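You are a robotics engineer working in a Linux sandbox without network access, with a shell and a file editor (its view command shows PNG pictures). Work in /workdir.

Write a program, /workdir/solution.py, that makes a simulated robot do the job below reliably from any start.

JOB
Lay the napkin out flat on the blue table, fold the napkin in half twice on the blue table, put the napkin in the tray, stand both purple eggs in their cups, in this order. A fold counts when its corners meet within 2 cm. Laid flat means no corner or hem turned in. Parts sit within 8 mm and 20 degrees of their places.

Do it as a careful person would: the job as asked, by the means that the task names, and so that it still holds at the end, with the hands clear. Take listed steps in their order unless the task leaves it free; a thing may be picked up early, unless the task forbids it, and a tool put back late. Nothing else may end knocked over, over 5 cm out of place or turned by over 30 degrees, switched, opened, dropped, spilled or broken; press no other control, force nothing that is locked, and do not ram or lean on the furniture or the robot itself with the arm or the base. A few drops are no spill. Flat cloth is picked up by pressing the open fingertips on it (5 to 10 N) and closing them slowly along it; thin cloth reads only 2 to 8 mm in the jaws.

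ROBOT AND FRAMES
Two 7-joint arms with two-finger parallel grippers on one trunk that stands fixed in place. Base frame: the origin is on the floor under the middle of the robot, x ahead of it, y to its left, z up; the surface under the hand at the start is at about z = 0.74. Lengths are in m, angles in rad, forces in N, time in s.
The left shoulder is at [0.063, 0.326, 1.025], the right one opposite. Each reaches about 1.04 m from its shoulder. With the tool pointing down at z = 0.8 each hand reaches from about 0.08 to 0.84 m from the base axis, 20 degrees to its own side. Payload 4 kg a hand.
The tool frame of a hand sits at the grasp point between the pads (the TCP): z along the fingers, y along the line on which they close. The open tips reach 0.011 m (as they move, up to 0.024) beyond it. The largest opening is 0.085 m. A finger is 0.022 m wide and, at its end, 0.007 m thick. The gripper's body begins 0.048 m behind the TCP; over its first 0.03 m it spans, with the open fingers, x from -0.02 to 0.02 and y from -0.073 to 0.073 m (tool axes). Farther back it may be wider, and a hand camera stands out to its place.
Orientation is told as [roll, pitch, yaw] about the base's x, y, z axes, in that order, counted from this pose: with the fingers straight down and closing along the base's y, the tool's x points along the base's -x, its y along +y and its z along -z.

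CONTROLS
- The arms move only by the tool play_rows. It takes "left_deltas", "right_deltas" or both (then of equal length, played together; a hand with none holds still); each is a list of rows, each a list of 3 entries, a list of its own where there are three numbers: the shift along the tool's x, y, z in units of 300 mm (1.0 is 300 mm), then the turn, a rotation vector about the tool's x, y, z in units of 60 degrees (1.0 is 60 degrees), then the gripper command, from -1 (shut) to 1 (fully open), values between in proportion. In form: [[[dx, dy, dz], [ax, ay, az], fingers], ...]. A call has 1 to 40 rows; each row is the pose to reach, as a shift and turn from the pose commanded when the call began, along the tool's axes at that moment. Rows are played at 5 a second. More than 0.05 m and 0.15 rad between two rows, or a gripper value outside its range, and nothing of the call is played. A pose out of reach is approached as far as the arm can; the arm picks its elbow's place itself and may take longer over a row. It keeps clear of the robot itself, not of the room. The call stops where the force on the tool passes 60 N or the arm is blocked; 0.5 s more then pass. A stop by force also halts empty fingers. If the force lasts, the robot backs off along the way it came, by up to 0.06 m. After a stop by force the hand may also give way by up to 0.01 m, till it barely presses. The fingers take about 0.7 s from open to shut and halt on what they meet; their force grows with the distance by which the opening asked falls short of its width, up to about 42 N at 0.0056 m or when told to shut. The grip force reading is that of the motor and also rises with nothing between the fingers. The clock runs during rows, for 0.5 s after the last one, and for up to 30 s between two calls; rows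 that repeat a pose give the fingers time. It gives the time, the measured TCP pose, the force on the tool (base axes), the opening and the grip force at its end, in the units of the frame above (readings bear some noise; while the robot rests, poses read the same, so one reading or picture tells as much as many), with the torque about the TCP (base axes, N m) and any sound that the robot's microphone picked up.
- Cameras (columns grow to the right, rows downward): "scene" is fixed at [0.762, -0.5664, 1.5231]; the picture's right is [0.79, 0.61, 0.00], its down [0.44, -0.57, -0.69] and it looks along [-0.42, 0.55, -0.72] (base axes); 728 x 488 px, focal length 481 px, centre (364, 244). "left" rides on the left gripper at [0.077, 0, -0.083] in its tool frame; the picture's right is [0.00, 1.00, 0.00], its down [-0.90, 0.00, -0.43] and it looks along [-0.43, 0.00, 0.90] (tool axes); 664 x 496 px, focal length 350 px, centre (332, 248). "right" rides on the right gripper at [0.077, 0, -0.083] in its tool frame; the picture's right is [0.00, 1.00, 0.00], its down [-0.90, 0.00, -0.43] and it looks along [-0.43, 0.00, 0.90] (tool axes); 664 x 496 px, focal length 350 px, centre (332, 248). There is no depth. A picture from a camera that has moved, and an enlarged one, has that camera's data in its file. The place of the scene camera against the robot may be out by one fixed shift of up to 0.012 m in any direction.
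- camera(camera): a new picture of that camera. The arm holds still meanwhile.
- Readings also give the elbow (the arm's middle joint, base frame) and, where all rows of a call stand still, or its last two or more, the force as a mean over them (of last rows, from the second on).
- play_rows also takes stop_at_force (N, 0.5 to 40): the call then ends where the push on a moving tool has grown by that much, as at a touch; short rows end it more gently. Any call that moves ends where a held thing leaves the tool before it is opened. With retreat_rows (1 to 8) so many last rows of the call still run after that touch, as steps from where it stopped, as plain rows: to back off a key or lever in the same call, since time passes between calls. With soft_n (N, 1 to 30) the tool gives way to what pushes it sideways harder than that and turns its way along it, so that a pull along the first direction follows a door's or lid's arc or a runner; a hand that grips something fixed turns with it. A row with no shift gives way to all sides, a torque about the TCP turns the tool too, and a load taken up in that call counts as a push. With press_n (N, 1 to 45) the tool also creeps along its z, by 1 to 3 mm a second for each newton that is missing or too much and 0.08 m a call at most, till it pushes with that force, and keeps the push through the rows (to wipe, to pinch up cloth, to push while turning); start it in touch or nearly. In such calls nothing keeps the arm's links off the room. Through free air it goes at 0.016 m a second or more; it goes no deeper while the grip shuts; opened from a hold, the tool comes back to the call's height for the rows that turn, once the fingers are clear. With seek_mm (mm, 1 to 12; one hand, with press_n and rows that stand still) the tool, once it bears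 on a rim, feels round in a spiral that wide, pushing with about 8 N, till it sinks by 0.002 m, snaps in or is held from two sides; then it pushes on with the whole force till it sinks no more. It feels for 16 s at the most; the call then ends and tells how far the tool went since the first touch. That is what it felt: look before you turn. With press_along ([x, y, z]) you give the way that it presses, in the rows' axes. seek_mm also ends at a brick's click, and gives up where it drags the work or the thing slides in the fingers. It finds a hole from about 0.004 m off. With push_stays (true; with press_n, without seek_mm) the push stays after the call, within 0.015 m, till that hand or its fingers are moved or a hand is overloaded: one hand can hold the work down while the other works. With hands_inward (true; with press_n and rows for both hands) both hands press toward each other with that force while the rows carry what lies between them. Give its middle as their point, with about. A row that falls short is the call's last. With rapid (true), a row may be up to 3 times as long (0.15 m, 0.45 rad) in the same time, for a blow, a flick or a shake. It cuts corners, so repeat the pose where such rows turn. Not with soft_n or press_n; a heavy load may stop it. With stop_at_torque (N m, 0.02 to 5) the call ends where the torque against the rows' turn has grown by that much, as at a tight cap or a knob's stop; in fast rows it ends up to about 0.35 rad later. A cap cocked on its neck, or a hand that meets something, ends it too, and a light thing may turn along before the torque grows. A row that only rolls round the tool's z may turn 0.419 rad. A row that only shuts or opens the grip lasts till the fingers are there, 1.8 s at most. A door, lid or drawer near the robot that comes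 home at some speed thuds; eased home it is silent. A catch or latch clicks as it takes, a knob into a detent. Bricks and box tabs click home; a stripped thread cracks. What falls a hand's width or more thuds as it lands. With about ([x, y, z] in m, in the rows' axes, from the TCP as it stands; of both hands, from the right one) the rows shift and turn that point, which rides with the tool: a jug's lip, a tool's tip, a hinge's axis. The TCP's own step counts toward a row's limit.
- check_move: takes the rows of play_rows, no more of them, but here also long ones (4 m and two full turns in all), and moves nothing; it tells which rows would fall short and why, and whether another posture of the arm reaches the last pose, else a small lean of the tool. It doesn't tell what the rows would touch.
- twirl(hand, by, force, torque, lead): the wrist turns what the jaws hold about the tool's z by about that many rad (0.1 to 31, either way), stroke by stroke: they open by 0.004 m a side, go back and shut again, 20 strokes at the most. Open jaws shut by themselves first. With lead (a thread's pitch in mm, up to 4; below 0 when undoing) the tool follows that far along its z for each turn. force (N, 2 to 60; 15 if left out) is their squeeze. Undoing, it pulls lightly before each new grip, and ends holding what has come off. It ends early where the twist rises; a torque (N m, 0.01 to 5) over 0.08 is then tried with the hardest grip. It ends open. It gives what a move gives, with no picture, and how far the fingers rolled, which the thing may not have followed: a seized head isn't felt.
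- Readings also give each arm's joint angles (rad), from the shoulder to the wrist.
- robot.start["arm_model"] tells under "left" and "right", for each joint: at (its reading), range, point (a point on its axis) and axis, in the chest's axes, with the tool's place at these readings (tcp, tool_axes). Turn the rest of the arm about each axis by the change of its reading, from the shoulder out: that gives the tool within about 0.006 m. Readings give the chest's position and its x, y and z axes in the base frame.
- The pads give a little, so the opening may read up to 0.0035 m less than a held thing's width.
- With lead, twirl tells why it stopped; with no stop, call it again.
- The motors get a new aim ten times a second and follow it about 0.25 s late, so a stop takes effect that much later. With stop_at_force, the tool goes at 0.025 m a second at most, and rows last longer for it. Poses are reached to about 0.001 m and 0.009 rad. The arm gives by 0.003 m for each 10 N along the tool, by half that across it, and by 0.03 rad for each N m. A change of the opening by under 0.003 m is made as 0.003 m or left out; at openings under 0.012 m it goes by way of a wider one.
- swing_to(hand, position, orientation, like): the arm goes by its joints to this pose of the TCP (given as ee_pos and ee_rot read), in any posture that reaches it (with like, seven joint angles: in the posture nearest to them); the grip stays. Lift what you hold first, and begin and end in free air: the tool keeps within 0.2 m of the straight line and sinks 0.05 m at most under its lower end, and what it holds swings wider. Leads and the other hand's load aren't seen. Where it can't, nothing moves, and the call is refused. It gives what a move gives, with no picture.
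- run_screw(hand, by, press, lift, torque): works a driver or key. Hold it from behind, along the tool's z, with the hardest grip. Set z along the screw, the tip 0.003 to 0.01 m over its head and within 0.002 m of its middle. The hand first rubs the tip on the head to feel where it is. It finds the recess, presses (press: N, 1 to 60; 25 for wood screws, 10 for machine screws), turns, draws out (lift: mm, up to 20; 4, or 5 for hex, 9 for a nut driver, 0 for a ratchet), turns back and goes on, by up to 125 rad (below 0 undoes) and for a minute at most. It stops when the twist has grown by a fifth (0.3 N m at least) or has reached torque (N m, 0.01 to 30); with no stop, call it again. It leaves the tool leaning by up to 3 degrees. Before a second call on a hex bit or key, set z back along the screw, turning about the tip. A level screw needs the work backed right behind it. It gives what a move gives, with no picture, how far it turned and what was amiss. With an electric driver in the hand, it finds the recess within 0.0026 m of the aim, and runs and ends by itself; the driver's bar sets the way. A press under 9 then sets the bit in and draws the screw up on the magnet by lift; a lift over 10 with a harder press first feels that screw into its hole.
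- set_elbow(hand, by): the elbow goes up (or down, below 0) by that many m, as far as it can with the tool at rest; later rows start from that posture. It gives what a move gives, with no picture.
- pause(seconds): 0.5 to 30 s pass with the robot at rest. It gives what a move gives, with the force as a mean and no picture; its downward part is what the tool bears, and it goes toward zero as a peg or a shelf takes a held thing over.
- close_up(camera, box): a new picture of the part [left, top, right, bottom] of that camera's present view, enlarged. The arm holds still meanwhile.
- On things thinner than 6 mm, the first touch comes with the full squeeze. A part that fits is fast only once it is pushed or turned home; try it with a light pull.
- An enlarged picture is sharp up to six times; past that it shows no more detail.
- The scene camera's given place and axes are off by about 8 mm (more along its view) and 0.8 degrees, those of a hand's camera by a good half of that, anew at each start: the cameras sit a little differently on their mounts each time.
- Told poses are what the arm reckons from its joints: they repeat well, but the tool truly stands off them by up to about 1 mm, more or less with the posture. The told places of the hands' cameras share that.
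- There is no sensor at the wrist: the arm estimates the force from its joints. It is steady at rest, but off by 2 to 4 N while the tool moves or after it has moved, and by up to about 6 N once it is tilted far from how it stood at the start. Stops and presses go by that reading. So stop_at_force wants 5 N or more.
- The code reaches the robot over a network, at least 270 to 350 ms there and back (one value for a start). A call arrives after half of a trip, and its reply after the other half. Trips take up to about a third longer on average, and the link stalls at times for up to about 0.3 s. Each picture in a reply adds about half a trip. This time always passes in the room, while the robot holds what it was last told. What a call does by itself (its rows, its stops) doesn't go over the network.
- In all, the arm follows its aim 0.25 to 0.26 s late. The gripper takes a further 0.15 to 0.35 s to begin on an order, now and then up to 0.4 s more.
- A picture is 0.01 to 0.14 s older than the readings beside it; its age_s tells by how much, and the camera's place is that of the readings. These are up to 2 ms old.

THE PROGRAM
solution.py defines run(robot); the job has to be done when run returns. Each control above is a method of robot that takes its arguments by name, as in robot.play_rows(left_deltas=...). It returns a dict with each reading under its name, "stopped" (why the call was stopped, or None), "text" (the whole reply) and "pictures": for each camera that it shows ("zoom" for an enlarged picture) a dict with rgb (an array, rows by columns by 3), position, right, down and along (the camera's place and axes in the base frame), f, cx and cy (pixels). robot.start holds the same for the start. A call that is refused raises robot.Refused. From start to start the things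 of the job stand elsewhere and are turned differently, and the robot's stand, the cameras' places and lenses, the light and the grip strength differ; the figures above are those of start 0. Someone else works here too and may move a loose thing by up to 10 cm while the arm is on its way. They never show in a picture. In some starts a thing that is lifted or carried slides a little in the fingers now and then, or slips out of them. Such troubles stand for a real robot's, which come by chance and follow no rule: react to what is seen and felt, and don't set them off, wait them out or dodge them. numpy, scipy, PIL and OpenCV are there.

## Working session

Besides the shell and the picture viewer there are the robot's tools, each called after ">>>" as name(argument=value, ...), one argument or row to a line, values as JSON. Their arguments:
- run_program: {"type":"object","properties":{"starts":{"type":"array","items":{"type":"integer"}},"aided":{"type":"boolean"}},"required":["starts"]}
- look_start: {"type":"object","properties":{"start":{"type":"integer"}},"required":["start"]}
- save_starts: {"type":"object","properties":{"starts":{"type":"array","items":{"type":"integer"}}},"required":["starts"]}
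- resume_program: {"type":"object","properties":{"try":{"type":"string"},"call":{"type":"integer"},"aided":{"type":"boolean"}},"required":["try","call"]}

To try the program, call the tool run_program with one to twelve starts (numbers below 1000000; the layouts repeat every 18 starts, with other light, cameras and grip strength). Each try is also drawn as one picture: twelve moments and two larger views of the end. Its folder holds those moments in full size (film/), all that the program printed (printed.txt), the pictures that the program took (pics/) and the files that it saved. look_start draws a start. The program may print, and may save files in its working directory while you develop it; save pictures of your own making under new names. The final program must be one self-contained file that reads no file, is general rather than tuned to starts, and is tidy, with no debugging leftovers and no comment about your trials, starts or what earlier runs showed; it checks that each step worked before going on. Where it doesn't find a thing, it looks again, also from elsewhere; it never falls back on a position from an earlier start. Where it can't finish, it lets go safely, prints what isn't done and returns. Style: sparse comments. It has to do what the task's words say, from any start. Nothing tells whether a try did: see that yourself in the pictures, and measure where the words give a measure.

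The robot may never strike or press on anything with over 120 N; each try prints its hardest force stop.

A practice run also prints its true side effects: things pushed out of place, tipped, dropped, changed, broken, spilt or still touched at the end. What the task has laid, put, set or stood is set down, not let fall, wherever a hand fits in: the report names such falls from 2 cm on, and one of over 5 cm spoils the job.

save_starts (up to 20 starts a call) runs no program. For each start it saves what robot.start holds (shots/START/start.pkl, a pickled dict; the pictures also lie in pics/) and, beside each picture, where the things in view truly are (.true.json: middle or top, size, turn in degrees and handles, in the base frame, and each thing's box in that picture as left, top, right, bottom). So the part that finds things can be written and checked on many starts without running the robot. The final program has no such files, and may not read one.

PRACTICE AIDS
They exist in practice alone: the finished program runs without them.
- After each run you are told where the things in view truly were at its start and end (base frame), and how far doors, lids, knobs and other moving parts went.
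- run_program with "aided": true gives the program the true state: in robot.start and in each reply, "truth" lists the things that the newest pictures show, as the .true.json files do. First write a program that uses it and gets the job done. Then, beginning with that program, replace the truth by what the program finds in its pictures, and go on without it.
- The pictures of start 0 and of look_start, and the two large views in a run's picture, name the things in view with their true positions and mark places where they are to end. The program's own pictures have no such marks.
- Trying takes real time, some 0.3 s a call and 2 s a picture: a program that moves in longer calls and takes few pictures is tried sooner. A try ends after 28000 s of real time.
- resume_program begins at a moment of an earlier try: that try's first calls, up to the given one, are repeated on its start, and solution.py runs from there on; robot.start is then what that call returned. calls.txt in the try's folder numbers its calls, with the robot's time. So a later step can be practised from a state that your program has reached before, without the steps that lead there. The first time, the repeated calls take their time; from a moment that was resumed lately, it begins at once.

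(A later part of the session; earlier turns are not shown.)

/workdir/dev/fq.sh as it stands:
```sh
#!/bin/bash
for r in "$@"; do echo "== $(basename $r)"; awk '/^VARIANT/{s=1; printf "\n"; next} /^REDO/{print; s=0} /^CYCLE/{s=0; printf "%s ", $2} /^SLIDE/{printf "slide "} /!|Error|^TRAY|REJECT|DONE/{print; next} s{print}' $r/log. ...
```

>>> run_program(
  starts=[30,31,32,33,34,35,36,37,38,39,40,41],
  aided=true,
)

```text
start 30: the program ran to its end; ended at 191 s after 60 calls; force stops 0; side effects: none; picture: runs/077_start30/film.png
truly, at the start (base frame, m): napkin middle [0.517, 0.199, 0.758], its own corners [[0.492, 0.151, 0.741], [0.405, 0.19, 0.751], [0.485, 0.29, 0.74], [0.679, 0.183, 0.741]], 30% lying open; blue table top [0.547, 0.298, 0.74], turned 90.0 degrees; breakfast tray top [0.402, -0.18, 0.745], turned -90.0 degrees; purple egg middle [0.627, -0.377, 0.761], turned 65.0 degrees; purple egg middle [0.32, -0.406, 0.761], turned -14.0 degrees; double egg cup middle [0.525, -0.18, 0.76], turned 90.0 degrees; tray middle [0.402, -0.18, 0.75], turned -90.0 degrees; drying stand middle [0.437, -0.365, 0.747], turned -180.0 degrees; green iced cake middle [0.367, 0.5, 0.752], turned -175.0 degrees; pink cake box right back ear middle [0.488, 0.592, 0.741], turned to 0.0 degrees (shut 90.0, open 0.0); pink cake box right side middle [0.4, 0.592, 0.741], turned to 0.0 degrees (shut 90.0, open 0.0); pink cake box right lid wing middle [0.574, 0.602, 0.741], turned to 0.0 degrees (shut 90.0, open 0.0)
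truly, at the end (base frame, m): napkin middle [0.376, 0.304, 0.744], its own corners [[0.271, 0.381, 0.741], [0.313, 0.38, 0.741], [0.29, 0.369, 0.741], [0.265, 0.377, 0.741]], 28% lying open; blue table top [0.547, 0.298, 0.74], turned 90.0 degrees; breakfast tray top [0.402, -0.18, 0.745], turned -90.0 degrees; purple egg middle [0.627, -0.377, 0.761], turned 65.0 degrees; purple egg middle [0.32, -0.406, 0.761], turned -14.0 degrees; tray middle [0.402, -0.18, 0.75], turned -90.0 degrees; double egg cup middle [0.525, -0.18, 0.76], turned 90.0 degrees; drying stand middle [0.437, -0.365, 0.747], turned -180.0 degrees
truly, parts that move: pink cake box right back ear turns from 90 (shut) to 0 (open) degrees: 0 at the start, 0 to 0 on the way, 0 at the end; pink cake box right side turns from 90 (shut) to 0 (open) degrees: 0 at the start, 0 to 0 on the way, 0 at the end; pink cake box right lid wing turns from 90 (shut) to 0 (open) degrees: 0 at the start, 0 to 0 on the way, 0 at the end; pink cake box right front ear turns from 90 (shut) to 0 (open) degrees: -0 at the start, -0 to -0 on the way, -0 at the end; pink cake box lid turns from 90 (shut) to 0 (open) degrees: -0 at the start, -0 to -0 on the way, -0 at the end; pink cake box lid flap turns from 90 (shut) to 0 (open) degrees: 0 at the start, 0 to 0 on the way, 0 at the end; pink cake box inner wall turns from 90 (shut) to 0 (open) degrees: 0 at the start, 0 to 0 on the way, 0 at the end

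start 31: the program ran to its end; ended at 106 s after 41 calls; force stops 0; side effects: none; picture: runs/077_start31/film.png
truly, at the start (base frame, m): napkin middle [0.632, 0.196, 0.759], its own corners [[0.617, 0.163, 0.74], [0.539, 0.171, 0.757], [0.574, 0.299, 0.741], [0.742, 0.216, 0.741]], 29% lying open; blue table top [0.647, 0.298, 0.74], turned 90.0 degrees; breakfast tray top [0.502, -0.18, 0.745], turned -90.0 degrees; purple egg middle [0.402, -0.371, 0.761], turned -127.0 degrees; purple egg middle [0.586, -0.405, 0.775], turned 89.0 degrees; tray middle [0.502, -0.18, 0.75], turned -90.0 degrees; double egg cup middle [0.625, -0.18, 0.76], turned 90.0 degrees; drying stand middle [0.552, -0.405, 0.747], turned 179.0 degrees; green iced cake middle [0.467, 0.5, 0.752], turned -175.0 degrees
truly, at the end (base frame, m): napkin middle [0.466, 0.181, 0.75], its own corners [[0.386, 0.011, 0.746], [0.42, 0.136, 0.741], [0.34, 0.359, 0.745], [0.58, 0.198, 0.742]], 43% lying open; blue table top [0.647, 0.298, 0.74], turned 90.0 degrees; breakfast tray top [0.502, -0.18, 0.745], turned -90.0 degrees; purple egg middle [0.402, -0.371, 0.761], turned -127.0 degrees; purple egg middle [0.586, -0.405, 0.775], turned 89.0 degrees; tray middle [0.502, -0.18, 0.75], turned -90.0 degrees; double egg cup middle [0.625, -0.18, 0.76], turned 90.0 degrees; drying stand middle [0.552, -0.405, 0.747], turned 179.0 degrees
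truly, parts that move: pink cake box right side turns from 90 (shut) to 0 (open) degrees: 0 at the start, 0 to 0 on the way, 0 at the end; pink cake box right front ear turns from 90 (shut) to 0 (open) degrees: -0 at the start, -0 to -0 on the way, -0 at the end; pink cake box right lid wing turns from 90 (shut) to 0 (open) degrees: 0 at the start, 0 to 0 on the way, 0 at the end; pink cake box front wall turns from 90 (shut) to 0 (open) degrees: -0 at the start, -0 to -0 on the way, -0 at the end; pink cake box wall top turns from 90 (shut) to 0 (open) degrees: -0 at the start, -0 to -0 on the way, -0 at the end; pink cake box inner wall turns from 90 (shut) to 0 (open) degrees: 0 at the start, 0 to 0 on the way, 0 at the end; pink cake box right back ear turns from 90 (shut) to 0 (open) degrees: 0 at the start, 0 to 0 on the way, 0 at the end

start 32: the program ran to its end; ended at 389 s after 129 calls; force stops 0; side effects: none; picture: runs/077_start32/film.png
truly, at the start (base frame, m): napkin middle [0.544, 0.125, 0.756], its own corners [[0.512, 0.098, 0.747], [0.439, 0.131, 0.744], [0.541, 0.23, 0.741], [0.693, 0.072, 0.741]], 29% lying open; blue table top [0.547, 0.248, 0.74], turned 90.0 degrees; breakfast tray top [0.402, -0.23, 0.745], turned -90.0 degrees; purple egg middle [0.536, -0.415, 0.775], turned 86.0 degrees; purple egg middle [0.398, -0.406, 0.761], turned -51.0 degrees; double egg cup middle [0.525, -0.23, 0.76], turned 90.0 degrees; tray middle [0.402, -0.23, 0.75], turned -90.0 degrees; drying stand middle [0.57, -0.418, 0.747], turned 176.0 degrees
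truly, at the end (base frame, m): napkin middle [0.5, 0.132, 0.744], its own corners [[0.666, 0.301, 0.741], [0.352, 0.302, 0.741], [0.355, -0.043, 0.741], [0.653, -0.041, 0.754]], 86% lying open; blue table top [0.547, 0.248, 0.74], turned 90.0 degrees; breakfast tray top [0.402, -0.23, 0.745], turned -90.0 degrees; purple egg middle [0.536, -0.415, 0.775], turned 86.0 degrees; purple egg middle [0.398, -0.406, 0.761], turned -51.0 degrees; tray middle [0.402, -0.23, 0.75], turned -90.0 degrees; double egg cup middle [0.525, -0.23, 0.76], turned 90.0 degrees; drying stand middle [0.57, -0.418, 0.747], turned 176.0 degrees
truly, parts that move: pink cake box right lid wing turns from 90 (shut) to 0 (open) degrees: 0 at the start, 0 to 0 on the way, 0 at the end; pink cake box right back ear turns from 90 (shut) to 0 (open) degrees: 0 at the start, 0 to 0 on the way, 0 at the end; pink cake box right side turns from 90 (shut) to 0 (open) degrees: 0 at the start, 0 to 0 on the way, 0 at the end; pink cake box right front ear turns from 90 (shut) to 0 (open) degrees: -0 at the start, -0 to -0 on the way, -0 at the end

start 33: the program ran to its end; ended at 293 s after 95 calls; force stops 0; side effects: none; picture: runs/077_start33/film.png
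truly, at the start (base frame, m): napkin middle [0.662, 0.328, 0.759], its own corners [[0.63, 0.313, 0.741], [0.563, 0.351, 0.741], [0.654, 0.423, 0.741], [0.798, 0.253, 0.741]], 28% lying open; blue table top [0.697, 0.398, 0.74], turned 90.0 degrees; breakfast tray top [0.552, -0.08, 0.745], turned -90.0 degrees; purple egg middle [0.423, -0.273, 0.761], turned 0.0 degrees; purple egg middle [0.777, -0.271, 0.761], turned 17.0 degrees; green iced cake middle [0.517, 0.6, 0.752], turned -175.0 degrees
truly, at the end (base frame, m): napkin middle [0.549, -0.076, 0.748], its own corners [[0.499, 0.037, 0.753], [0.479, 0.015, 0.746], [0.489, 0.031, 0.746], [0.482, 0.022, 0.756]], 26% lying open; blue table top [0.697, 0.398, 0.74], turned 90.0 degrees; breakfast tray top [0.552, -0.08, 0.745], turned -90.0 degrees; purple egg middle [0.423, -0.273, 0.761], turned 0.0 degrees; purple egg middle [0.777, -0.271, 0.761], turned 17.0 degrees; pink cake box right front ear middle [0.46, 0.692, 0.741], turned to -0.0 degrees (shut 90.0, open 0.0); green iced cake middle [0.517, 0.6, 0.752], turned -175.0 degrees; pink cake box right side middle [0.55, 0.692, 0.741], turned to 0.0 degrees (shut 90.0, open 0.0); pink cake box inner wall middle [0.413, 0.8, 0.741], turned to 0.0 degrees (shut 90.0, open 0.0); pink cake box wall top middle [0.437, 0.8, 0.741], turned to -0.0 degrees (shut 90.0, open 0.0); pink cake box front wall middle [0.462, 0.8, 0.741], turned to -0.0 degrees (shut 90.0, open 0.0); pink cake box middle [0.55, 0.8, 0.741], turned -90.0 degrees; pink cake box right back ear middle [0.638, 0.692, 0.741], turned to 0.0 degrees (shut 90.0, open 0.0); pink cake box left front ear middle [0.46, 0.908, 0.741], turned to -0.0 degrees (shut 90.0, open 0.0); pink cake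 box back wall middle [0.639, 0.8, 0.741], turned to -0.0 degrees (shut 90.0, open 0.0); pink cake box left side middle [0.55, 0.908, 0.741], turned to 0.0 degrees (shut 90.0, open 0.0)
truly, parts that move: pink cake box right back ear turns from 90 (shut) to 0 (open) degrees: 0 at the start, 0 to 0 on the way, 0 at the end; pink cake box right side turns from 90 (shut) to 0 (open) degrees: 0 at the start, 0 to 0 on the way, 0 at the end; pink cake box right lid wing turns from 90 (shut) to 0 (open) degrees: 0 at the start, 0 to 0 on the way, 0 at the end; pink cake box right front ear turns from 90 (shut) to 0 (open) degrees: -0 at the start, -0 to -0 on the way, -0 at the end; pink cake box back wall turns from 90 (shut) to 0 (open) degrees: -0 at the start, -0 to -0 on the way, -0 at the end; pink cake box lid turns from 90 (shut) to 0 (open) degrees: -0 at the start, -0 to -0 on the way, -0 at the end; pink cake box lid flap turns from 90 (shut) to 0 (open) degrees: 0 at the start, 0 to 0 on the way, 0 at the end; pink cake box wall top turns from 90 (shut) to 0 (open) degrees: -0 at the start, -0 to -0 on the way, -0 at the end

start 34: the program ran to its end; ended at 355 s after 114 calls; force stops 0; side effects: none; picture: runs/077_start34/film.png
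truly, at the start (base frame, m): napkin middle [0.508, 0.107, 0.756], its own corners [[0.49, 0.076, 0.74], [0.428, 0.056, 0.745], [0.402, 0.193, 0.741], [0.671, 0.115, 0.742]], 36% lying open; blue table top [0.547, 0.198, 0.74], turned 90.0 degrees; breakfast tray top [0.402, -0.28, 0.745], turned -90.0 degrees; purple egg middle [0.355, -0.54, 0.761], turned -165.0 degrees; purple egg middle [0.527, -0.501, 0.775], turned 89.0 degrees; double egg cup middle [0.525, -0.28, 0.76], turned 90.0 degrees; drying stand middle [0.493, -0.501, 0.747], turned 179.0 degrees; tray middle [0.402, -0.28, 0.75], turned -90.0 degrees; green iced cake middle [0.367, 0.4, 0.752], turned -175.0 degrees
truly, at the end (base frame, m): napkin middle [0.404, -0.279, 0.752], its own corners [[0.335, -0.202, 0.751], [0.32, -0.193, 0.746], [0.319, -0.196, 0.751], [0.332, -0.181, 0.746]], 23% lying open; blue table top [0.547, 0.198, 0.74], turned 90.0 degrees; breakfast tray top [0.402, -0.28, 0.745], turned -90.0 degrees; purple egg middle [0.355, -0.54, 0.761], turned -165.0 degrees; purple egg middle [0.527, -0.501, 0.775], turned 89.0 degrees; green iced cake middle [0.367, 0.4, 0.752], turned -175.0 degrees; pink cake box right side middle [0.4, 0.492, 0.741], turned to 0.0 degrees (shut 90.0, open 0.0); pink cake box right back ear middle [0.488, 0.492, 0.741], turned to 0.0 degrees (shut 90.0, open 0.0); pink cake box right front ear middle [0.31, 0.492, 0.741], turned to -0.0 degrees (shut 90.0, open 0.0); pink cake box middle [0.4, 0.6, 0.741], turned -90.0 degrees; pink cake box right lid wing middle [0.574, 0.502, 0.741], turned to 0.0 degrees (shut 90.0, open 0.0); pink cake box back wall middle [0.489, 0.6, 0.741], turned to -0.0 degrees (shut 90.0, open 0.0); pink cake box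 front wall middle [0.312, 0.6, 0.741], turned to -0.0 degrees (shut 90.0, open 0.0); pink cake box wall top middle [0.287, 0.6, 0.741], turned to -0.0 degrees (shut 90.0, open 0.0); pink cake box lid middle [0.572, 0.6, 0.741], turned to -0.0 degrees (shut 90.0, open 0.0); pink cake box inner wall middle [0.263, 0.6, 0.741], turned to 0.0 degrees (shut 90.0, open 0.0)
truly, parts that move: pink cake box right back ear turns from 90 (shut) to 0 (open) degrees: 0 at the start, 0 to 0 on the way, 0 at the end; pink cake box right side turns from 90 (shut) to 0 (open) degrees: 0 at the start, 0 to 0 on the way, 0 at the end; pink cake box right front ear turns from 90 (shut) to 0 (open) degrees: -0 at the start, -0 to -0 on the way, -0 at the end; pink cake box right lid wing turns from 90 (shut) to 0 (open) degrees: 0 at the start, 0 to 0 on the way, 0 at the end; pink cake box front wall turns from 90 (shut) to 0 (open) degrees: -0 at the start, -0 to -0 on the way, -0 at the end; pink cake box back wall turns from 90 (shut) to 0 (open) degrees: -0 at the start, -0 to -0 on the way, -0 at the end; pink cake box lid turns from 90 (shut) to 0 (open) degrees: -0 at the start, -0 to -0 on the way, -0 at the end; pink cake box inner wall turns from 90 (shut) to 0 (open) degrees: 0 at the start, 0 to 0 on the way, 0 at the end

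start 35: the program ran to its end; ended at 369 s after 121 calls; force stops 0; side effects: none; picture: runs/077_start35/film.png
truly, at the start (base frame, m): napkin middle [0.564, 0.164, 0.757], its own corners [[0.535, 0.14, 0.741], [0.455, 0.169, 0.751], [0.535, 0.283, 0.741], [0.733, 0.122, 0.741]], 34% lying open; blue table top [0.697, 0.248, 0.74], turned 90.0 degrees; breakfast tray top [0.552, -0.23, 0.745], turned -90.0 degrees; purple egg middle [0.463, -0.431, 0.761], turned -137.0 degrees; purple egg middle [0.654, -0.402, 0.775], turned 89.0 degrees; tray middle [0.552, -0.23, 0.75], turned -90.0 degrees; green iced cake middle [0.517, 0.45, 0.752], turned -175.0 degrees; drying stand middle [0.62, -0.402, 0.747], turned 179.0 degrees; double egg cup middle [0.675, -0.23, 0.76], turned 90.0 degrees
truly, at the end (base frame, m): napkin middle [0.554, -0.225, 0.752], its own corners [[0.505, -0.126, 0.769], [0.498, -0.132, 0.747], [0.497, -0.125, 0.746], [0.524, -0.17, 0.767]], 22% lying open; blue table top [0.697, 0.248, 0.74], turned 90.0 degrees; breakfast tray top [0.552, -0.23, 0.745], turned -90.0 degrees; purple egg middle [0.463, -0.431, 0.761], turned -137.0 degrees; purple egg middle [0.654, -0.402, 0.775], turned 89.0 degrees; pink cake box right front ear middle [0.46, 0.542, 0.741], turned to -0.0 degrees (shut 90.0, open 0.0); green iced cake middle [0.517, 0.45, 0.752], turned -175.0 degrees; pink cake box right side middle [0.55, 0.542, 0.741], turned to 0.0 degrees (shut 90.0, open 0.0); pink cake box inner wall middle [0.412, 0.65, 0.741], turned to 0.0 degrees (shut 90.0, open 0.0); pink cake box front wall middle [0.462, 0.65, 0.741], turned to -0.0 degrees (shut 90.0, open 0.0); pink cake box right lid wing middle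 [0.724, 0.552, 0.741], turned to 0.0 degrees (shut 90.0, open 0.0)
truly, parts that move: pink cake box right front ear turns from 90 (shut) to 0 (open) degrees: -0 at the start, -0 to -0 on the way, -0 at the end; pink cake box right side turns from 90 (shut) to 0 (open) degrees: 0 at the start, 0 to 0 on the way, 0 at the end; pink cake box right back ear turns from 90 (shut) to 0 (open) degrees: 0 at the start, 0 to 0 on the way, 0 at the end; pink cake box right lid wing turns from 90 (shut) to 0 (open) degrees: 0 at the start, 0 to 0 on the way, 0 at the end; pink cake box front wall turns from 90 (shut) to 0 (open) degrees: -0 at the start, -0 to -0 on the way, -0 at the end; pink cake box inner wall turns from 90 (shut) to 0 (open) degrees: 0 at the start, 0 to 0 on the way, 0 at the end

start 36: the program ran to its end; ended at 298 s after 96 calls; force stops 0; side effects: none; picture: runs/077_start36/film.png
truly, at the start (base frame, m): napkin middle [0.569, 0.157, 0.756], its own corners [[0.532, 0.149, 0.741], [0.465, 0.186, 0.754], [0.565, 0.277, 0.741], [0.7, 0.075, 0.741]], 31% lying open; blue table top [0.597, 0.298, 0.74], turned 90.0 degrees; breakfast tray top [0.452, -0.18, 0.745], turned -90.0 degrees; purple egg middle [0.382, -0.395, 0.775], turned 90.0 degrees; purple egg middle [0.45, -0.395, 0.775], turned 90.0 degrees; double egg cup middle [0.575, -0.18, 0.76], turned 90.0 degrees; tray middle [0.452, -0.18, 0.75], turned -90.0 degrees; drying stand middle [0.416, -0.395, 0.747], turned 180.0 degrees; green iced cake middle [0.417, 0.5, 0.752], turned -175.0 degrees
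truly, at the end (base frame, m): napkin middle [0.45, -0.172, 0.749], its own corners [[0.407, -0.062, 0.754], [0.401, -0.064, 0.753], [0.401, -0.062, 0.752], [0.399, -0.071, 0.754]], 25% lying open; blue table top [0.597, 0.298, 0.74], turned 90.0 degrees; breakfast tray top [0.452, -0.181, 0.745], turned -90.0 degrees; purple egg middle [0.382, -0.395, 0.775], turned 90.0 degrees; purple egg middle [0.45, -0.395, 0.775], turned 90.0 degrees; green iced cake middle [0.417, 0.5, 0.752], turned -175.0 degrees; pink cake box right side middle [0.45, 0.592, 0.741], turned to 0.0 degrees (shut 90.0, open 0.0); pink cake box right front ear middle [0.36, 0.592, 0.741], turned to -0.0 degrees (shut 90.0, open 0.0); pink cake box right back ear middle [0.538, 0.592, 0.741], turned to 0.0 degrees (shut 90.0, open 0.0); pink cake box middle [0.45, 0.7, 0.741], turned -90.0 degrees; pink cake box front wall middle [0.362, 0.7, 0.741], turned to -0.0 degrees (shut 90.0, open 0.0); pink cake box wall top middle [0.337, 0.7, 0.741], turned to -0.0 degrees (shut 90.0, open 0.0); pink cake box inner wall middle [0.312, 0.7, 0.741], turned to 0.0 degrees (shut 90.0, open 0.0); pink cake box back wall middle [0.538, 0.7, 0.741], turned to -0.0 degrees (shut 90.0, open 0.0); pink cake box right lid wing middle [0.624, 0.602, 0.741], turned to 0.0 degrees (shut 90.0, open 0.0); pink cake box lid middle [0.621, 0.7, 0.741], turned to -0.0 degrees (shut 90.0, open 0.0)
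truly, parts that move: pink cake box right side turns from 90 (shut) to 0 (open) degrees: 0 at the start, 0 to 0 on the way, 0 at the end; pink cake box right back ear turns from 90 (shut) to 0 (open) degrees: 0 at the start, 0 to 0 on the way, 0 at the end; pink cake box right lid wing turns from 90 (shut) to 0 (open) degrees: 0 at the start, 0 to 0 on the way, 0 at the end; pink cake box right front ear turns from 90 (shut) to 0 (open) degrees: -0 at the start, -0 to -0 on the way, -0 at the end; pink cake box back wall turns from 90 (shut) to 0 (open) degrees: -0 at the start, -0 to -0 on the way, -0 at the end; pink cake box lid turns from 90 (shut) to 0 (open) degrees: -0 at the start, -0 to -0 on the way, -0 at the end; pink cake box lid flap turns from 90 (shut) to 0 (open) degrees: 0 at the start, 0 to 0 on the way, 0 at the end; pink cake box left side turns from 90 (shut) to 0 (open) degrees: 0 at the start, 0 to 0 on the way, 0 at the end

start 37: the program ran to its end; ended at 188 s after 60 calls; force stops 0; side effects: none; picture: runs/077_start37/film.png
truly, at the start (base frame, m): napkin middle [0.592, 0.152, 0.757], its own corners [[0.576, 0.114, 0.741], [0.488, 0.175, 0.751], [0.522, 0.257, 0.741], [0.732, 0.102, 0.741]], 31% lying open; blue table top [0.597, 0.248, 0.74], turned 90.0 degrees; breakfast tray top [0.452, -0.23, 0.745], turned -90.0 degrees; purple egg middle [0.346, -0.41, 0.761], turned 173.0 degrees; purple egg middle [0.666, -0.392, 0.761], turned 59.0 degrees; drying stand middle [0.487, -0.415, 0.747], turned -180.0 degrees; green iced cake middle [0.417, 0.45, 0.752], turned -175.0 degrees
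truly, at the end (base frame, m): napkin middle [0.381, 0.246, 0.745], its own corners [[0.323, 0.359, 0.741], [0.307, 0.324, 0.741], [0.308, 0.328, 0.741], [0.316, 0.314, 0.744]], 26% lying open; blue table top [0.597, 0.248, 0.74], turned 90.0 degrees; breakfast tray top [0.452, -0.23, 0.745], turned -90.0 degrees; purple egg middle [0.346, -0.41, 0.761], turned 173.0 degrees; purple egg middle [0.666, -0.392, 0.761], turned 59.0 degrees; tray middle [0.452, -0.23, 0.75], turned -90.0 degrees; double egg cup middle [0.575, -0.23, 0.76], turned 90.0 degrees; drying stand middle [0.487, -0.415, 0.747], turned -180.0 degrees
truly, parts that move: pink cake box right side turns from 90 (shut) to 0 (open) degrees: 0 at the start, 0 to 0 on the way, 0 at the end; pink cake box right back ear turns from 90 (shut) to 0 (open) degrees: 0 at the start, 0 to 0 on the way, 0 at the end; pink cake box right front ear turns from 90 (shut) to 0 (open) degrees: -0 at the start, -0 to -0 on the way, -0 at the end; pink cake box right lid wing turns from 90 (shut) to 0 (open) degrees: 0 at the start, 0 to 0 on the way, 0 at the end; pink cake box back wall turns from 90 (shut) to 0 (open) degrees: -0 at the start, -0 to -0 on the way, -0 at the end; pink cake box lid turns from 90 (shut) to 0 (open) degrees: -0 at the start, -0 to -0 on the way, -0 at the end; pink cake box front wall turns from 90 (shut) to 0 (open) degrees: -0 at the start, -0 to -0 on the way, -0 at the end; pink cake box lid flap turns from 90 (shut) to 0 (open) degrees: 0 at the start, 0 to 0 on the way, 0 at the end

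start 38: the program ran to its end; ended at 266 s after 91 calls; force stops 0; side effects: none; picture: runs/077_start38/film.png
truly, at the start (base frame, m): napkin middle [0.42, 0.152, 0.759], its own corners [[0.364, 0.134, 0.741], [0.317, 0.146, 0.758], [0.375, 0.243, 0.741], [0.597, 0.137, 0.741]], 29% lying open; blue table top [0.547, 0.248, 0.74], turned 90.0 degrees; breakfast tray top [0.402, -0.23, 0.745], turned -90.0 degrees; purple egg middle [0.417, -0.407, 0.775], turned 88.0 degrees; purple egg middle [0.484, -0.41, 0.775], turned 88.0 degrees; double egg cup middle [0.525, -0.23, 0.76], turned 90.0 degrees; tray middle [0.402, -0.23, 0.75], turned -90.0 degrees; drying stand middle [0.451, -0.408, 0.747], turned 178.0 degrees
truly, at the end (base frame, m): napkin middle [0.4, -0.225, 0.751], its own corners [[0.346, -0.119, 0.757], [0.344, -0.126, 0.746], [0.347, -0.122, 0.747], [0.368, -0.148, 0.747]], 22% lying open; blue table top [0.547, 0.248, 0.74], turned 90.0 degrees; breakfast tray top [0.402, -0.23, 0.745], turned -90.0 degrees; purple egg middle [0.417, -0.407, 0.775], turned 88.0 degrees; purple egg middle [0.484, -0.41, 0.775], turned 88.0 degrees; leaflet middle [0.79, 0.65, 0.873], turned -90.0 degrees
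truly, parts that move: pink cake box right side turns from 90 (shut) to 0 (open) degrees: 0 at the start, 0 to 0 on the way, 0 at the end; pink cake box right front ear turns from 90 (shut) to 0 (open) degrees: -0 at the start, -0 to -0 on the way, -0 at the end; pink cake box right back ear turns from 90 (shut) to 0 (open) degrees: 0 at the start, 0 to 0 on the way, 0 at the end

start 39: the program ran to its end; ended at 269 s after 87 calls; force stops 0; side effects: none; picture: runs/077_start39/film.png
truly, at the start (base frame, m): napkin middle [0.646, 0.212, 0.756], its own corners [[0.609, 0.199, 0.741], [0.552, 0.261, 0.751], [0.631, 0.321, 0.741], [0.769, 0.108, 0.742]], 32% lying open; blue table top [0.697, 0.348, 0.74], turned 90.0 degrees; breakfast tray top [0.552, -0.13, 0.745], turned -90.0 degrees; purple egg middle [0.442, -0.31, 0.761], turned -150.0 degrees; purple egg middle [0.77, -0.296, 0.761], turned 133.0 degrees
truly, at the end (base frame, m): napkin middle [0.558, -0.145, 0.75], its own corners [[0.489, -0.045, 0.753], [0.483, -0.052, 0.746], [0.484, -0.051, 0.746], [0.489, -0.066, 0.751]], 24% lying open; blue table top [0.697, 0.348, 0.74], turned 90.0 degrees; breakfast tray top [0.552, -0.13, 0.745], turned -90.0 degrees; purple egg middle [0.442, -0.31, 0.761], turned -150.0 degrees; purple egg middle [0.77, -0.296, 0.761], turned 133.0 degrees; green iced cake middle [0.517, 0.55, 0.752], turned -175.0 degrees; pink cake box right side middle [0.55, 0.642, 0.741], turned to 0.0 degrees (shut 90.0, open 0.0); pink cake box right back ear middle [0.638, 0.642, 0.741], turned to 0.0 degrees (shut 90.0, open 0.0); pink cake box right lid wing middle [0.724, 0.652, 0.741], turned to 0.0 degrees (shut 90.0, open 0.0); pink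 cake box lid middle [0.722, 0.75, 0.741], turned to -0.0 degrees (shut 90.0, open 0.0)
truly, parts that move: pink cake box right back ear turns from 90 (shut) to 0 (open) degrees: 0 at the start, 0 to 0 on the way, 0 at the end; pink cake box right side turns from 90 (shut) to 0 (open) degrees: 0 at the start, 0 to 0 on the way, 0 at the end; pink cake box right lid wing turns from 90 (shut) to 0 (open) degrees: 0 at the start, 0 to 0 on the way, 0 at the end; pink cake box right front ear turns from 90 (shut) to 0 (open) degrees: -0 at the start, -0 to -0 on the way, -0 at the end; pink cake box lid turns from 90 (shut) to 0 (open) degrees: -0 at the start, -0 to -0 on the way, -0 at the end; pink cake box lid flap turns from 90 (shut) to 0 (open) degrees: 0 at the start, 0 to 0 on the way, 0 at the end

start 40: the program ran to its end; ended at 326 s after 108 calls; force stops 0; side effects: none; picture: runs/077_start40/film.png
truly, at the start (base frame, m): napkin middle [0.582, 0.205, 0.757], its own corners [[0.572, 0.151, 0.74], [0.495, 0.159, 0.745], [0.526, 0.286, 0.742], [0.756, 0.202, 0.743]], 34% lying open; blue table top [0.647, 0.248, 0.74], turned 90.0 degrees; breakfast tray top [0.502, -0.23, 0.745], turned -90.0 degrees; purple egg middle [0.716, -0.437, 0.761], turned 69.0 degrees; purple egg middle [0.542, -0.404, 0.775], turned 88.0 degrees; drying stand middle [0.508, -0.403, 0.747], turned 178.0 degrees; green iced cake middle [0.467, 0.45, 0.752], turned -175.0 degrees
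truly, at the end (base frame, m): napkin middle [0.511, -0.229, 0.749], its own corners [[0.443, -0.133, 0.754], [0.435, -0.133, 0.746], [0.438, -0.134, 0.747], [0.455, -0.133, 0.755]], 24% lying open; blue table top [0.647, 0.248, 0.74], turned 90.0 degrees; breakfast tray top [0.502, -0.23, 0.745], turned -90.0 degrees; purple egg middle [0.716, -0.437, 0.761], turned 69.0 degrees; purple egg middle [0.542, -0.404, 0.775], turned 88.0 degrees; green iced cake middle [0.467, 0.45, 0.752], turned -175.0 degrees; pink cake box right front ear middle [0.41, 0.542, 0.741], turned to -0.0 degrees (shut 90.0, open 0.0); pink cake box right side middle [0.5, 0.542, 0.741], turned to 0.0 degrees (shut 90.0, open 0.0); pink cake box front wall middle [0.412, 0.65, 0.741], turned to -0.0 degrees (shut 90.0, open 0.0); pink cake box wall top middle [0.387, 0.65, 0.741], turned to -0.0 degrees (shut 90.0, open 0.0); pink cake box inner wall middle [0.362, 0.65, 0.741], turned to 0.0 degrees (shut 90.0, open 0.0); pink cake box middle [0.5, 0.65, 0.741], turned -90.0 degrees; pink cake box right back ear middle [0.588, 0.542, 0.741], turned to 0.0 degrees (shut 90.0, open 0.0); pink cake box back wall middle [0.588, 0.65, 0.741], turned to -0.0 degrees (shut 90.0, open 0.0); pink cake box right lid wing middle [0.674, 0.552, 0.741], turned to 0.0 degrees (shut 90.0, open 0.0); pink cake box left front ear middle [0.41, 0.758, 0.741], turned to -0.0 degrees (shut 90.0, open 0.0)
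truly, parts that move: pink cake box right front ear turns from 90 (shut) to 0 (open) degrees: -0 at the start, -0 to -0 on the way, -0 at the end; pink cake box right side turns from 90 (shut) to 0 (open) degrees: 0 at the start, 0 to 0 on the way, 0 at the end; pink cake box right back ear turns from 90 (shut) to 0 (open) degrees: 0 at the start, 0 to 0 on the way, 0 at the end; pink cake box right lid wing turns from 90 (shut) to 0 (open) degrees: 0 at the start, 0 to 0 on the way, 0 at the end; pink cake box back wall turns from 90 (shut) to 0 (open) degrees: -0 at the start, -0 to -0 on the way, -0 at the end; pink cake box front wall turns from 90 (shut) to 0 (open) degrees: -0 at the start, -0 to -0 on the way, -0 at the end; pink cake box wall top turns from 90 (shut) to 0 (open) degrees: -0 at the start, -0 to -0 on the way, -0 at the end; pink cake box lid turns from 90 (shut) to 0 (open) degrees: -0 at the start, -0 to -0 on the way, -0 at the end

start 41: the program ran to its end; ended at 270 s after 88 calls; force stops 0; side effects: none; picture: runs/077_start41/film.png
truly, at the start (base frame, m): napkin middle [0.564, 0.33, 0.757], its own corners [[0.537, 0.293, 0.741], [0.465, 0.333, 0.766], [0.503, 0.449, 0.741], [0.707, 0.273, 0.741]], 32% lying open; blue table top [0.597, 0.348, 0.74], turned 90.0 degrees; breakfast tray top [0.452, -0.13, 0.745], turned -90.0 degrees; purple egg middle [0.4, -0.347, 0.761], turned -173.0 degrees; purple egg middle [0.607, -0.322, 0.775], turned 83.0 degrees; double egg cup middle [0.575, -0.13, 0.76], turned 90.0 degrees; tray middle [0.452, -0.13, 0.75], turned -90.0 degrees; drying stand middle [0.573, -0.318, 0.747], turned 173.0 degrees; green iced cake middle [0.417, 0.55, 0.752], turned -175.0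 degrees
truly, at the end (base frame, m): napkin middle [0.461, -0.133, 0.75], its own corners [[0.429, -0.025, 0.764], [0.404, -0.028, 0.75], [0.41, -0.019, 0.749], [0.415, -0.038, 0.75]], 24% lying open; blue table top [0.597, 0.348, 0.74], turned 90.0 degrees; breakfast tray top [0.452, -0.13, 0.745], turned -90.0 degrees; purple egg middle [0.4, -0.347, 0.761], turned -173.0 degrees; purple egg middle [0.607, -0.322, 0.775], turned 83.0 degrees; green iced cake middle [0.417, 0.55, 0.752], turned -175.0 degrees; pink cake box right side middle [0.45, 0.642, 0.741], turned to 0.0 degrees (shut 90.0, open 0.0); pink cake box right front ear middle [0.36, 0.642, 0.741], turned to -0.0 degrees (shut 90.0, open 0.0); pink cake box right back ear middle [0.538, 0.642, 0.741], turned to 0.0 degrees (shut 90.0, open 0.0); pink cake box middle [0.45, 0.75, 0.741], turned -90.0 degrees; pink cake box front wall middle [0.362, 0.75, 0.741], turned to -0.0 degrees (shut 90.0, open 0.0); pink cake box wall top middle [0.337, 0.75, 0.741], turned to -0.0 degrees (shut 90.0, open 0.0); pink cake box inner wall middle [0.312, 0.75, 0.741], turned to 0.0 degrees (shut 90.0, open 0.0); pink cake box back wall middle [0.538, 0.75, 0.741], turned to -0.0 degrees (shut 90.0, open 0.0); pink cake box right lid wing middle [0.624, 0.652, 0.741], turned to 0.0 degrees (shut 90.0, open 0.0); pink cake box lid middle [0.621, 0.75, 0.741], turned to -0.0 degrees (shut 90.0, open 0.0)
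truly, parts that move: pink cake box right back ear turns from 90 (shut) to 0 (open) degrees: 0 at the start, 0 to 0 on the way, 0 at the end; pink cake box right side turns from 90 (shut) to 0 (open) degrees: 0 at the start, 0 to 0 on the way, 0 at the end; pink cake box right front ear turns from 90 (shut) to 0 (open) degrees: -0 at the start, -0 to -0 on the way, -0 at the end; pink cake box right lid wing turns from 90 (shut) to 0 (open) degrees: 0 at the start, 0 to 0 on the way, 0 at the end; pink cake box back wall turns from 90 (shut) to 0 (open) degrees: -0 at the start, -0 to -0 on the way, -0 at the end; pink cake box lid turns from 90 (shut) to 0 (open) degrees: -0 at the start, -0 to -0 on the way, -0 at the end; pink cake box front wall turns from 90 (shut) to 0 (open) degrees: -0 at the start, -0 to -0 on the way, -0 at the end; pink cake box inner wall turns from 90 (shut) to 0 (open) degrees: 0 at the start, 0 to 0 on the way, 0 at the end
```

```bash
cd /workdir/dev; F='^w|^slide|@(carried|look|lifted|swept|hung|landed)|FOLD|MEND|corner|missed|lost|!|Error|TRAY|REDO|REJECT|DONE|bare' ./fq.sh ../runs/077_start* | cut -c1-170
```

```text
== 077_start30

w1 
  @hung [-29,4,-23] [-8,2,-6] B [201,-9,30] [178,-11,22] [0.0021,0.0021]
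  @landed [22,7,-11] [0,8,-5] B [30,-11,11] [27,-13,4] [0.0021,0.0021]
  @look [24,10,-10] [-1,8,-5] B [29,-12,10] [28,-13,4] FOLD 154.3 0.51 gap [9,28]  l 178 11 0.98 [22,1]  r 179 3 0.98 [2,9]
  @lifted [-233,-14,98] [-254,-11,97] B [-2,1,0] [-1,0,0] [0.0025]
  @carried [-3,-8,29] [-20,-10,19] B [2,-1,0] [2,-1,-1] [0.0025]
  @look [10,-6,2] [-4,-16,21] B [2,0,0] [3,0,-1] FOLD 177.7 0.26 gap 28  l [171,178,179,181] 4 0.64 False
  @look [13,18,0] [9,25,0] B [4,1,0] [5,2,-10] FOLD 190.5 0.28 gap 48 REDO 190.5
== 077_start31

w-1 w1    ! 71 stopped in row 6 (left hand): the force on the tool changed by as much as was asked; the commanded pose now lies on the rows line,as far along as the tool 
w1    ! 95.8 stopped in row 8 (left hand): the force on the tool changed by as much as was asked; the commanded pose now lies on the rows line,as far along as the tool go
== 077_start32

w1 w1    ! 73.3 stopped in row 6 (right hand): the force on the tool changed by as much as was asked; the commanded pose now lies on the rows line,as far along as the too
w-1    ! 97.8 stopped in row 4 (left hand): the force on the tool changed by as much as was asked; the commanded pose now lies on the rows line,as far along as the tool g
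w1 w1 w1T 
   ! 351.1 stopped in row 7 (right hand): the held thing left the tool; the commanded pose is now the measured one
   ! 368.1 stopped in row 11 (left hand): the held thing left the tool; the commanded pose is now the measured one
   ! 379.4 stopped in row 3 (right hand): the held thing left the tool; the commanded pose is now the measured one
  @look [-314,1,0] [-298,-2,13] B [-28,8,0] [-28,7,0] FOLD 385.5 0.86 gap [298,314] REDO 385.5
== 077_start33

w1 w-1 
  @hung [-6,-11,-2] [-4,-9,-2] B [112,-16,30] [83,-17,22] [0.0029,0.0053]
  @landed [-4,-10,0] [1,-7,0] B [7,-21,0] [12,-19,0] [0.0029,0.0048]
  @look [-2,-15,0] [15,-13,0] B [5,-13,0] [-11,-10,0] FOLD 194 0.51 gap [15,20]  l 177 6 0.98 [4,-13]  r 179 16 0.97 [16,3]
  missed 0.0019
  @look [-332,-58,1] [-337,-31,0] B [-65,23,0] [-59,20,0] FOLD 216.2 0.5 gap [22,27]  l 177 4 0.92 [1,-18]  r 176 0 0.63 False
  @lifted [-242,-11,107] [-277,-24,78] B [0,0,0] [0,0,0] [0.0029]
  @carried [-15,-10,37] [-44,-14,4] B [4,2,0] [1,0,0] [0.0029]
  @look [28,-13,10] [4,-6,24] B [3,2,0] [1,0,0] FOLD 238.2 0.25 gap 33  l [169,181,179,181] 8 0.68 False
  @look [29,-11,4] [14,2,9] B [4,2,0] [1,0,0] FOLD 250.9 0.27 gap 32  l [182,184,187,181] 10 0.99 [1,-10]
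TRAY 292.2 gap 31 0.26 true off [-3,4] seen [-1,6]  l [177,180,184,174] 13 0.99 [-3,-14]
== 077_start34

w1 w-1T w-1 
  @hung [-26,-6,1] [-24,-10,-11] B [199,28,20] [180,31,39] [0.0019,0.0023]
  @landed [-3,-6,-8] [-1,-2,-2] B [52,22,0] [17,24,2] [0.0019,0.0023]
  @look [2,-3,-7] [-1,-2,-2] B [42,20,-1] [17,24,2] FOLD 250.9 0.46 gap [3,8]  l 163 3 -0.26 False  r 165 5 0.81 [3,2]
  @lifted [-265,-14,86] [-258,-27,91] B [-5,2,0] [-7,4,2] [0.0023]
  @carried [-30,-18,18] [-21,-30,23] B [-8,5,0] [-8,7,1] [0.0023]
  @look [-28,-15,19] [-12,-25,21] B [-6,5,0] [-6,8,-4] FOLD 272.9 0.24 gap 37  l [166,166,178,173] 4 0.7 False
  @look [18,-8,0] [-4,-7,5] B [-6,5,0] [-6,9,-4] FOLD 286 0.24 gap 23  l [158,167,197,173] 11 0.68 False
TRAY 354.3 gap 22 0.23 true off [2,1] seen [1,7]  l [157,166,188,165] 15 0.12 False
REJECT
== 077_start35

w1 
   ! 128.6 stopped in row 3 (left hand): the held thing left the tool; the commanded pose is now the measured one
  @look [-327,-9,0] [-297,-8,-1] B [-4,12,0] [-31,9,1] FOLD 135.6 0.87 gap [297,327] REDO 135.6
  @hung [-10,-5,-3] [-14,-7,-1] B [62,-20,22] [82,-19,22] [0.0019,0.003]
  @landed [0,-6,-1] [-2,-4,-2] B [-18,-13,1] [6,-11,2] [0.0019,0.003]
  @look [0,-6,-1] [0,-4,-3] B [-18,-13,1] [4,-11,3] FOLD 245.5 0.5 gap [5,6]  l 184 2 0.98 [4,-5]  r 164 4 0.96 [4,2]
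  missed 0.0019
  @look [-344,-7,20] [-339,-15,0] B [-4,1,0] [-4,0,0] FOLD 267.4 0.46 gap [6,22]  l 187 2 0.97 [4,-4]  r 161 4 0.73 [6,-9]
  missed 0.0022
  @look [-344,-25,11] [-325,-29,0] B [-1,-1,0] [0,0,0] FOLD 288.9 0.45 gap [5,22]  l 186 1 0.97 [3,-5]  r 162 16 0.71 False
  @lifted [-245,-28,100] [-254,-43,68] B [-1,1,0] [-1,1,0] [0.003]
  @carried [-31,-13,31] [-39,-34,2] B [-1,-7,0] [0,-9,0] [0.003]
  @look [-26,-7,30] [-52,-33,6] B [1,-6,0] [2,-7,0] FOLD 310.7 0.24 gap 62  l [166,174,177,181] 2 0.17 False
  @look [2,1,19] [-33,-24,19] B [10,-3,0] [11,-3,0] FOLD 323.2 0.24 gap 45  l [156,184,170,183] 2 0.64 False
TRAY 368.5 gap 57 0.22 true off [2,5] seen [6,5]  l [145,159,171,176] 2 0.55 False
REJECT
== 077_start36

w1 w-1 
  @hung [-5,-4,-2] [0,-5,-3] B [96,1,28] [100,2,27] [0.0019,0.0019]
  @landed [1,-3,-1] [-1,-3,0] B [2,2,2] [14,5,0] [0.0019,0.0019]
  @look [0,-3,-1] [-1,-3,0] B [3,2,2] [13,5,0] FOLD 212.1 0.51 gap [3,3]  l 178 3 0.97 [3,-2]  r 179 2 0.98 [3,-0]
  @lifted [-268,-1,86] [-272,-4,77] B [-3,0,0] [-4,0,0] [0.0043]
  @carried [-39,0,15] [-45,-7,12] B [-1,-1,0] [1,0,0] [0.0043]
  @look [1,1,12] [-14,0,17] B [-1,-1,0] [1,0,-1] FOLD 234.6 0.26 gap 22  l [169,183,178,181] 3 0.57 False
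  @look [5,1,7] [-5,7,7] B [-1,-1,0] [1,0,-1] FOLD 247.7 0.26 gap 12  l [167,186,183,180] 6 0.93 [-0,-7]
TRAY 297 gap 12 0.25 true off [-2,9] seen [3,7]  l [172,168,175,177] 12 0.82 [-3,-6]
== 077_start37

w1 
  @hung [-13,-4,0] [-6,0,-2] B [101,-37,25] [119,-36,25] [0.0024,0.0024]
  @landed [0,-4,-3] [0,-1,-3] B [-13,-29,3] [20,-26,2] [0.0024,0.0024]
  @look [0,-4,-3] [0,0,-3] B [-13,-29,3] [19,-27,2] FOLD 153.3 0.51 gap [3,5]  l 178 5 0.98 [4,-6]  r 180 2 0.98 [3,1]
  @lifted [-254,-35,105] [-256,-19,94] B [-4,1,0] [-4,1,0] [0.0028]
  @carried [-24,-33,37] [-26,-18,27] B [-1,0,0] [-1,1,0] [0.0028]
  @look [18,-27,22] [-16,-10,5] B [-1,0,0] [-1,1,0] FOLD 174.4 0.26 gap 42
  @look [31,-15,0] [-14,-8,3] B [-1,0,0] [-1,1,-3] FOLD 187.6 0.26 gap 46 REDO 187.6
== 077_start38

w1 w-1T 
  @hung [-15,4,1] [-20,4,0] B [133,14,25] [137,18,18] [0.0024,0.0024]
  @landed [0,3,0] [3,6,-12] B [-7,9,0] [-18,13,6] [0.0024,0.0024]
  @look [1,3,0] [3,7,-12] B [-7,9,0] [-18,12,6] FOLD 187.9 0.46 gap [3,14]  l 165 5 0.97 [3,-1]  r 165 5 0.96 [4,7]
  @lifted [-245,-27,93] [-271,-11,72] B [-3,1,0] [-2,2,0] [0.0037]
  @carried [-14,-27,19] [-40,-8,7] B [2,0,0] [3,1,0] [0.0037]
  @look [-13,-28,1] [-21,-6,27] B [2,0,0] [3,1,0] FOLD 210.2 0.23 gap 37  l [171,164,182,171] 3 0.18 False
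  @look [-15,-28,1] [9,0,9] B [2,1,0] [3,1,0] FOLD 223.1 0.23 gap 38  l [161,172,186,170] 6 0.15 False
TRAY 265.6 gap 38 0.22 true off [-2,5] seen [2,10]
REJECT
== 077_start39

w1 w-1 
  @hung [-3,-3,2] [-7,-5,1] B [91,-11,23] [94,-10,21] [0.0023,0.002]
  @landed [-3,-2,0] [-2,-2,0] B [16,-10,0] [21,-8,0] [0.0023,0.002]
  @look [-3,-2,0] [-2,-2,-1] B [16,-10,0] [21,-8,1] FOLD 190.6 0.49 gap [3,4]  l 160 2 0.98 [1,-1]  r 185 3 0.99 [4,1]
  @lifted [-282,-28,79] [-293,-26,75] B [-5,0,0] [-5,1,0] [0.0031]
  @carried [-46,-6,7] [-59,-21,24] B [2,1,0] [1,2,0] [0.0043]
  @look [3,-6,20] [-71,-19,24] B [2,2,0] [1,2,0] FOLD 211.7 0.24 gap 78  l [177,157,173,184] 1 0.62 False
  @look [10,-5,7] [-13,-3,4] B [1,4,0] [1,4,0] FOLD 224.3 0.24 gap 23  l [176,161,174,183] 2 0.54 False
TRAY 268.2 gap 21 0.24 true off [6,-15] seen [10,-10]
REJECT
== 077_start40

w1 w-1T 
  @hung [-15,2,3] [-15,9,0] B [75,-8,22] [67,-7,24] [0.0024,0.0024]
  @landed [-1,2,0] [-3,10,-2] B [-2,-9,0] [-16,-7,2] [0.0024,0.0028]
  @look [-1,-1,0] [10,7,-1] B [0,0,0] [-41,0,2] FOLD 243.9 0.47 gap [1,12]  l 163 2 0.99 [0,-1]  r 165 3 0.32 False
  @lifted [-265,-34,83] [-269,-29,69] B [-6,2,0] [-6,2,0] [0.0032]
  @carried [-38,-32,17] [-45,-23,9] B [-2,2,0] [-1,2,1] [0.0032]
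  @look [1,-22,16] [-11,-16,24] B [-2,2,0] [-1,2,1] FOLD 267.1 0.24 gap 31  l [181,164,177,166] 3 -0.07 False
  @look [6,-16,8] [5,-5,7] B [-2,2,0] [-1,2,1] FOLD 280.1 0.24 gap 20  l [179,164,181,166] 5 0.91 [4,-3]
TRAY 325.6 gap 22 0.24 true off [9,1] seen [7,1]  l [164,163,179,161] 4 0.92 [-0,-3]
== 077_start41

w1 
  @hung [-24,-8,-1] [-19,-8,-13] B [110,-29,24] [123,-30,44] [0.0019,0.0019]
  @landed [-2,-8,-3] [14,-10,-1] B [5,-21,6] [10,-18,1] [0.0019,0.0019]
  @look [-3,-8,-3] [14,-10,-1] B [5,-21,6] [10,-18,1] FOLD 157.8 0.51 gap [9,18]  l 179 5 0.99 [3,-10]  r 179 12 0.96 [18,3]
  missed 0.0019
  @look [-332,-42,-2] [-351,-15,-3] B [-7,5,0] [-11,6,0] FOLD 179.8 0.5 gap [13,34]  l 179 4 0.98 [2,-13]  r 178 6 0.6 False
  @lifted [-254,-16,85] [-275,-24,89] B [0,0,0] [0,0,0] [0.003]
  @carried [-29,-13,20] [-31,-14,9] B [4,-1,0] [5,-1,0] [0.003]
  @look [-1,-15,19] [-22,-9,8] B [4,-1,-1] [5,0,-2] FOLD 200.7 0.26 gap 28  l [173,177,179,184] 4 0.49 False
  @look [9,-16,14] [-7,-5,2] B [4,-1,-3] [5,0,-4] FOLD 213.4 0.26 gap 31  l [172,178,179,185] 5 0.9 [2,-11]
TRAY 269.8 gap 29 0.24 true off [9,-3] seen [9,0]
REJECT
```

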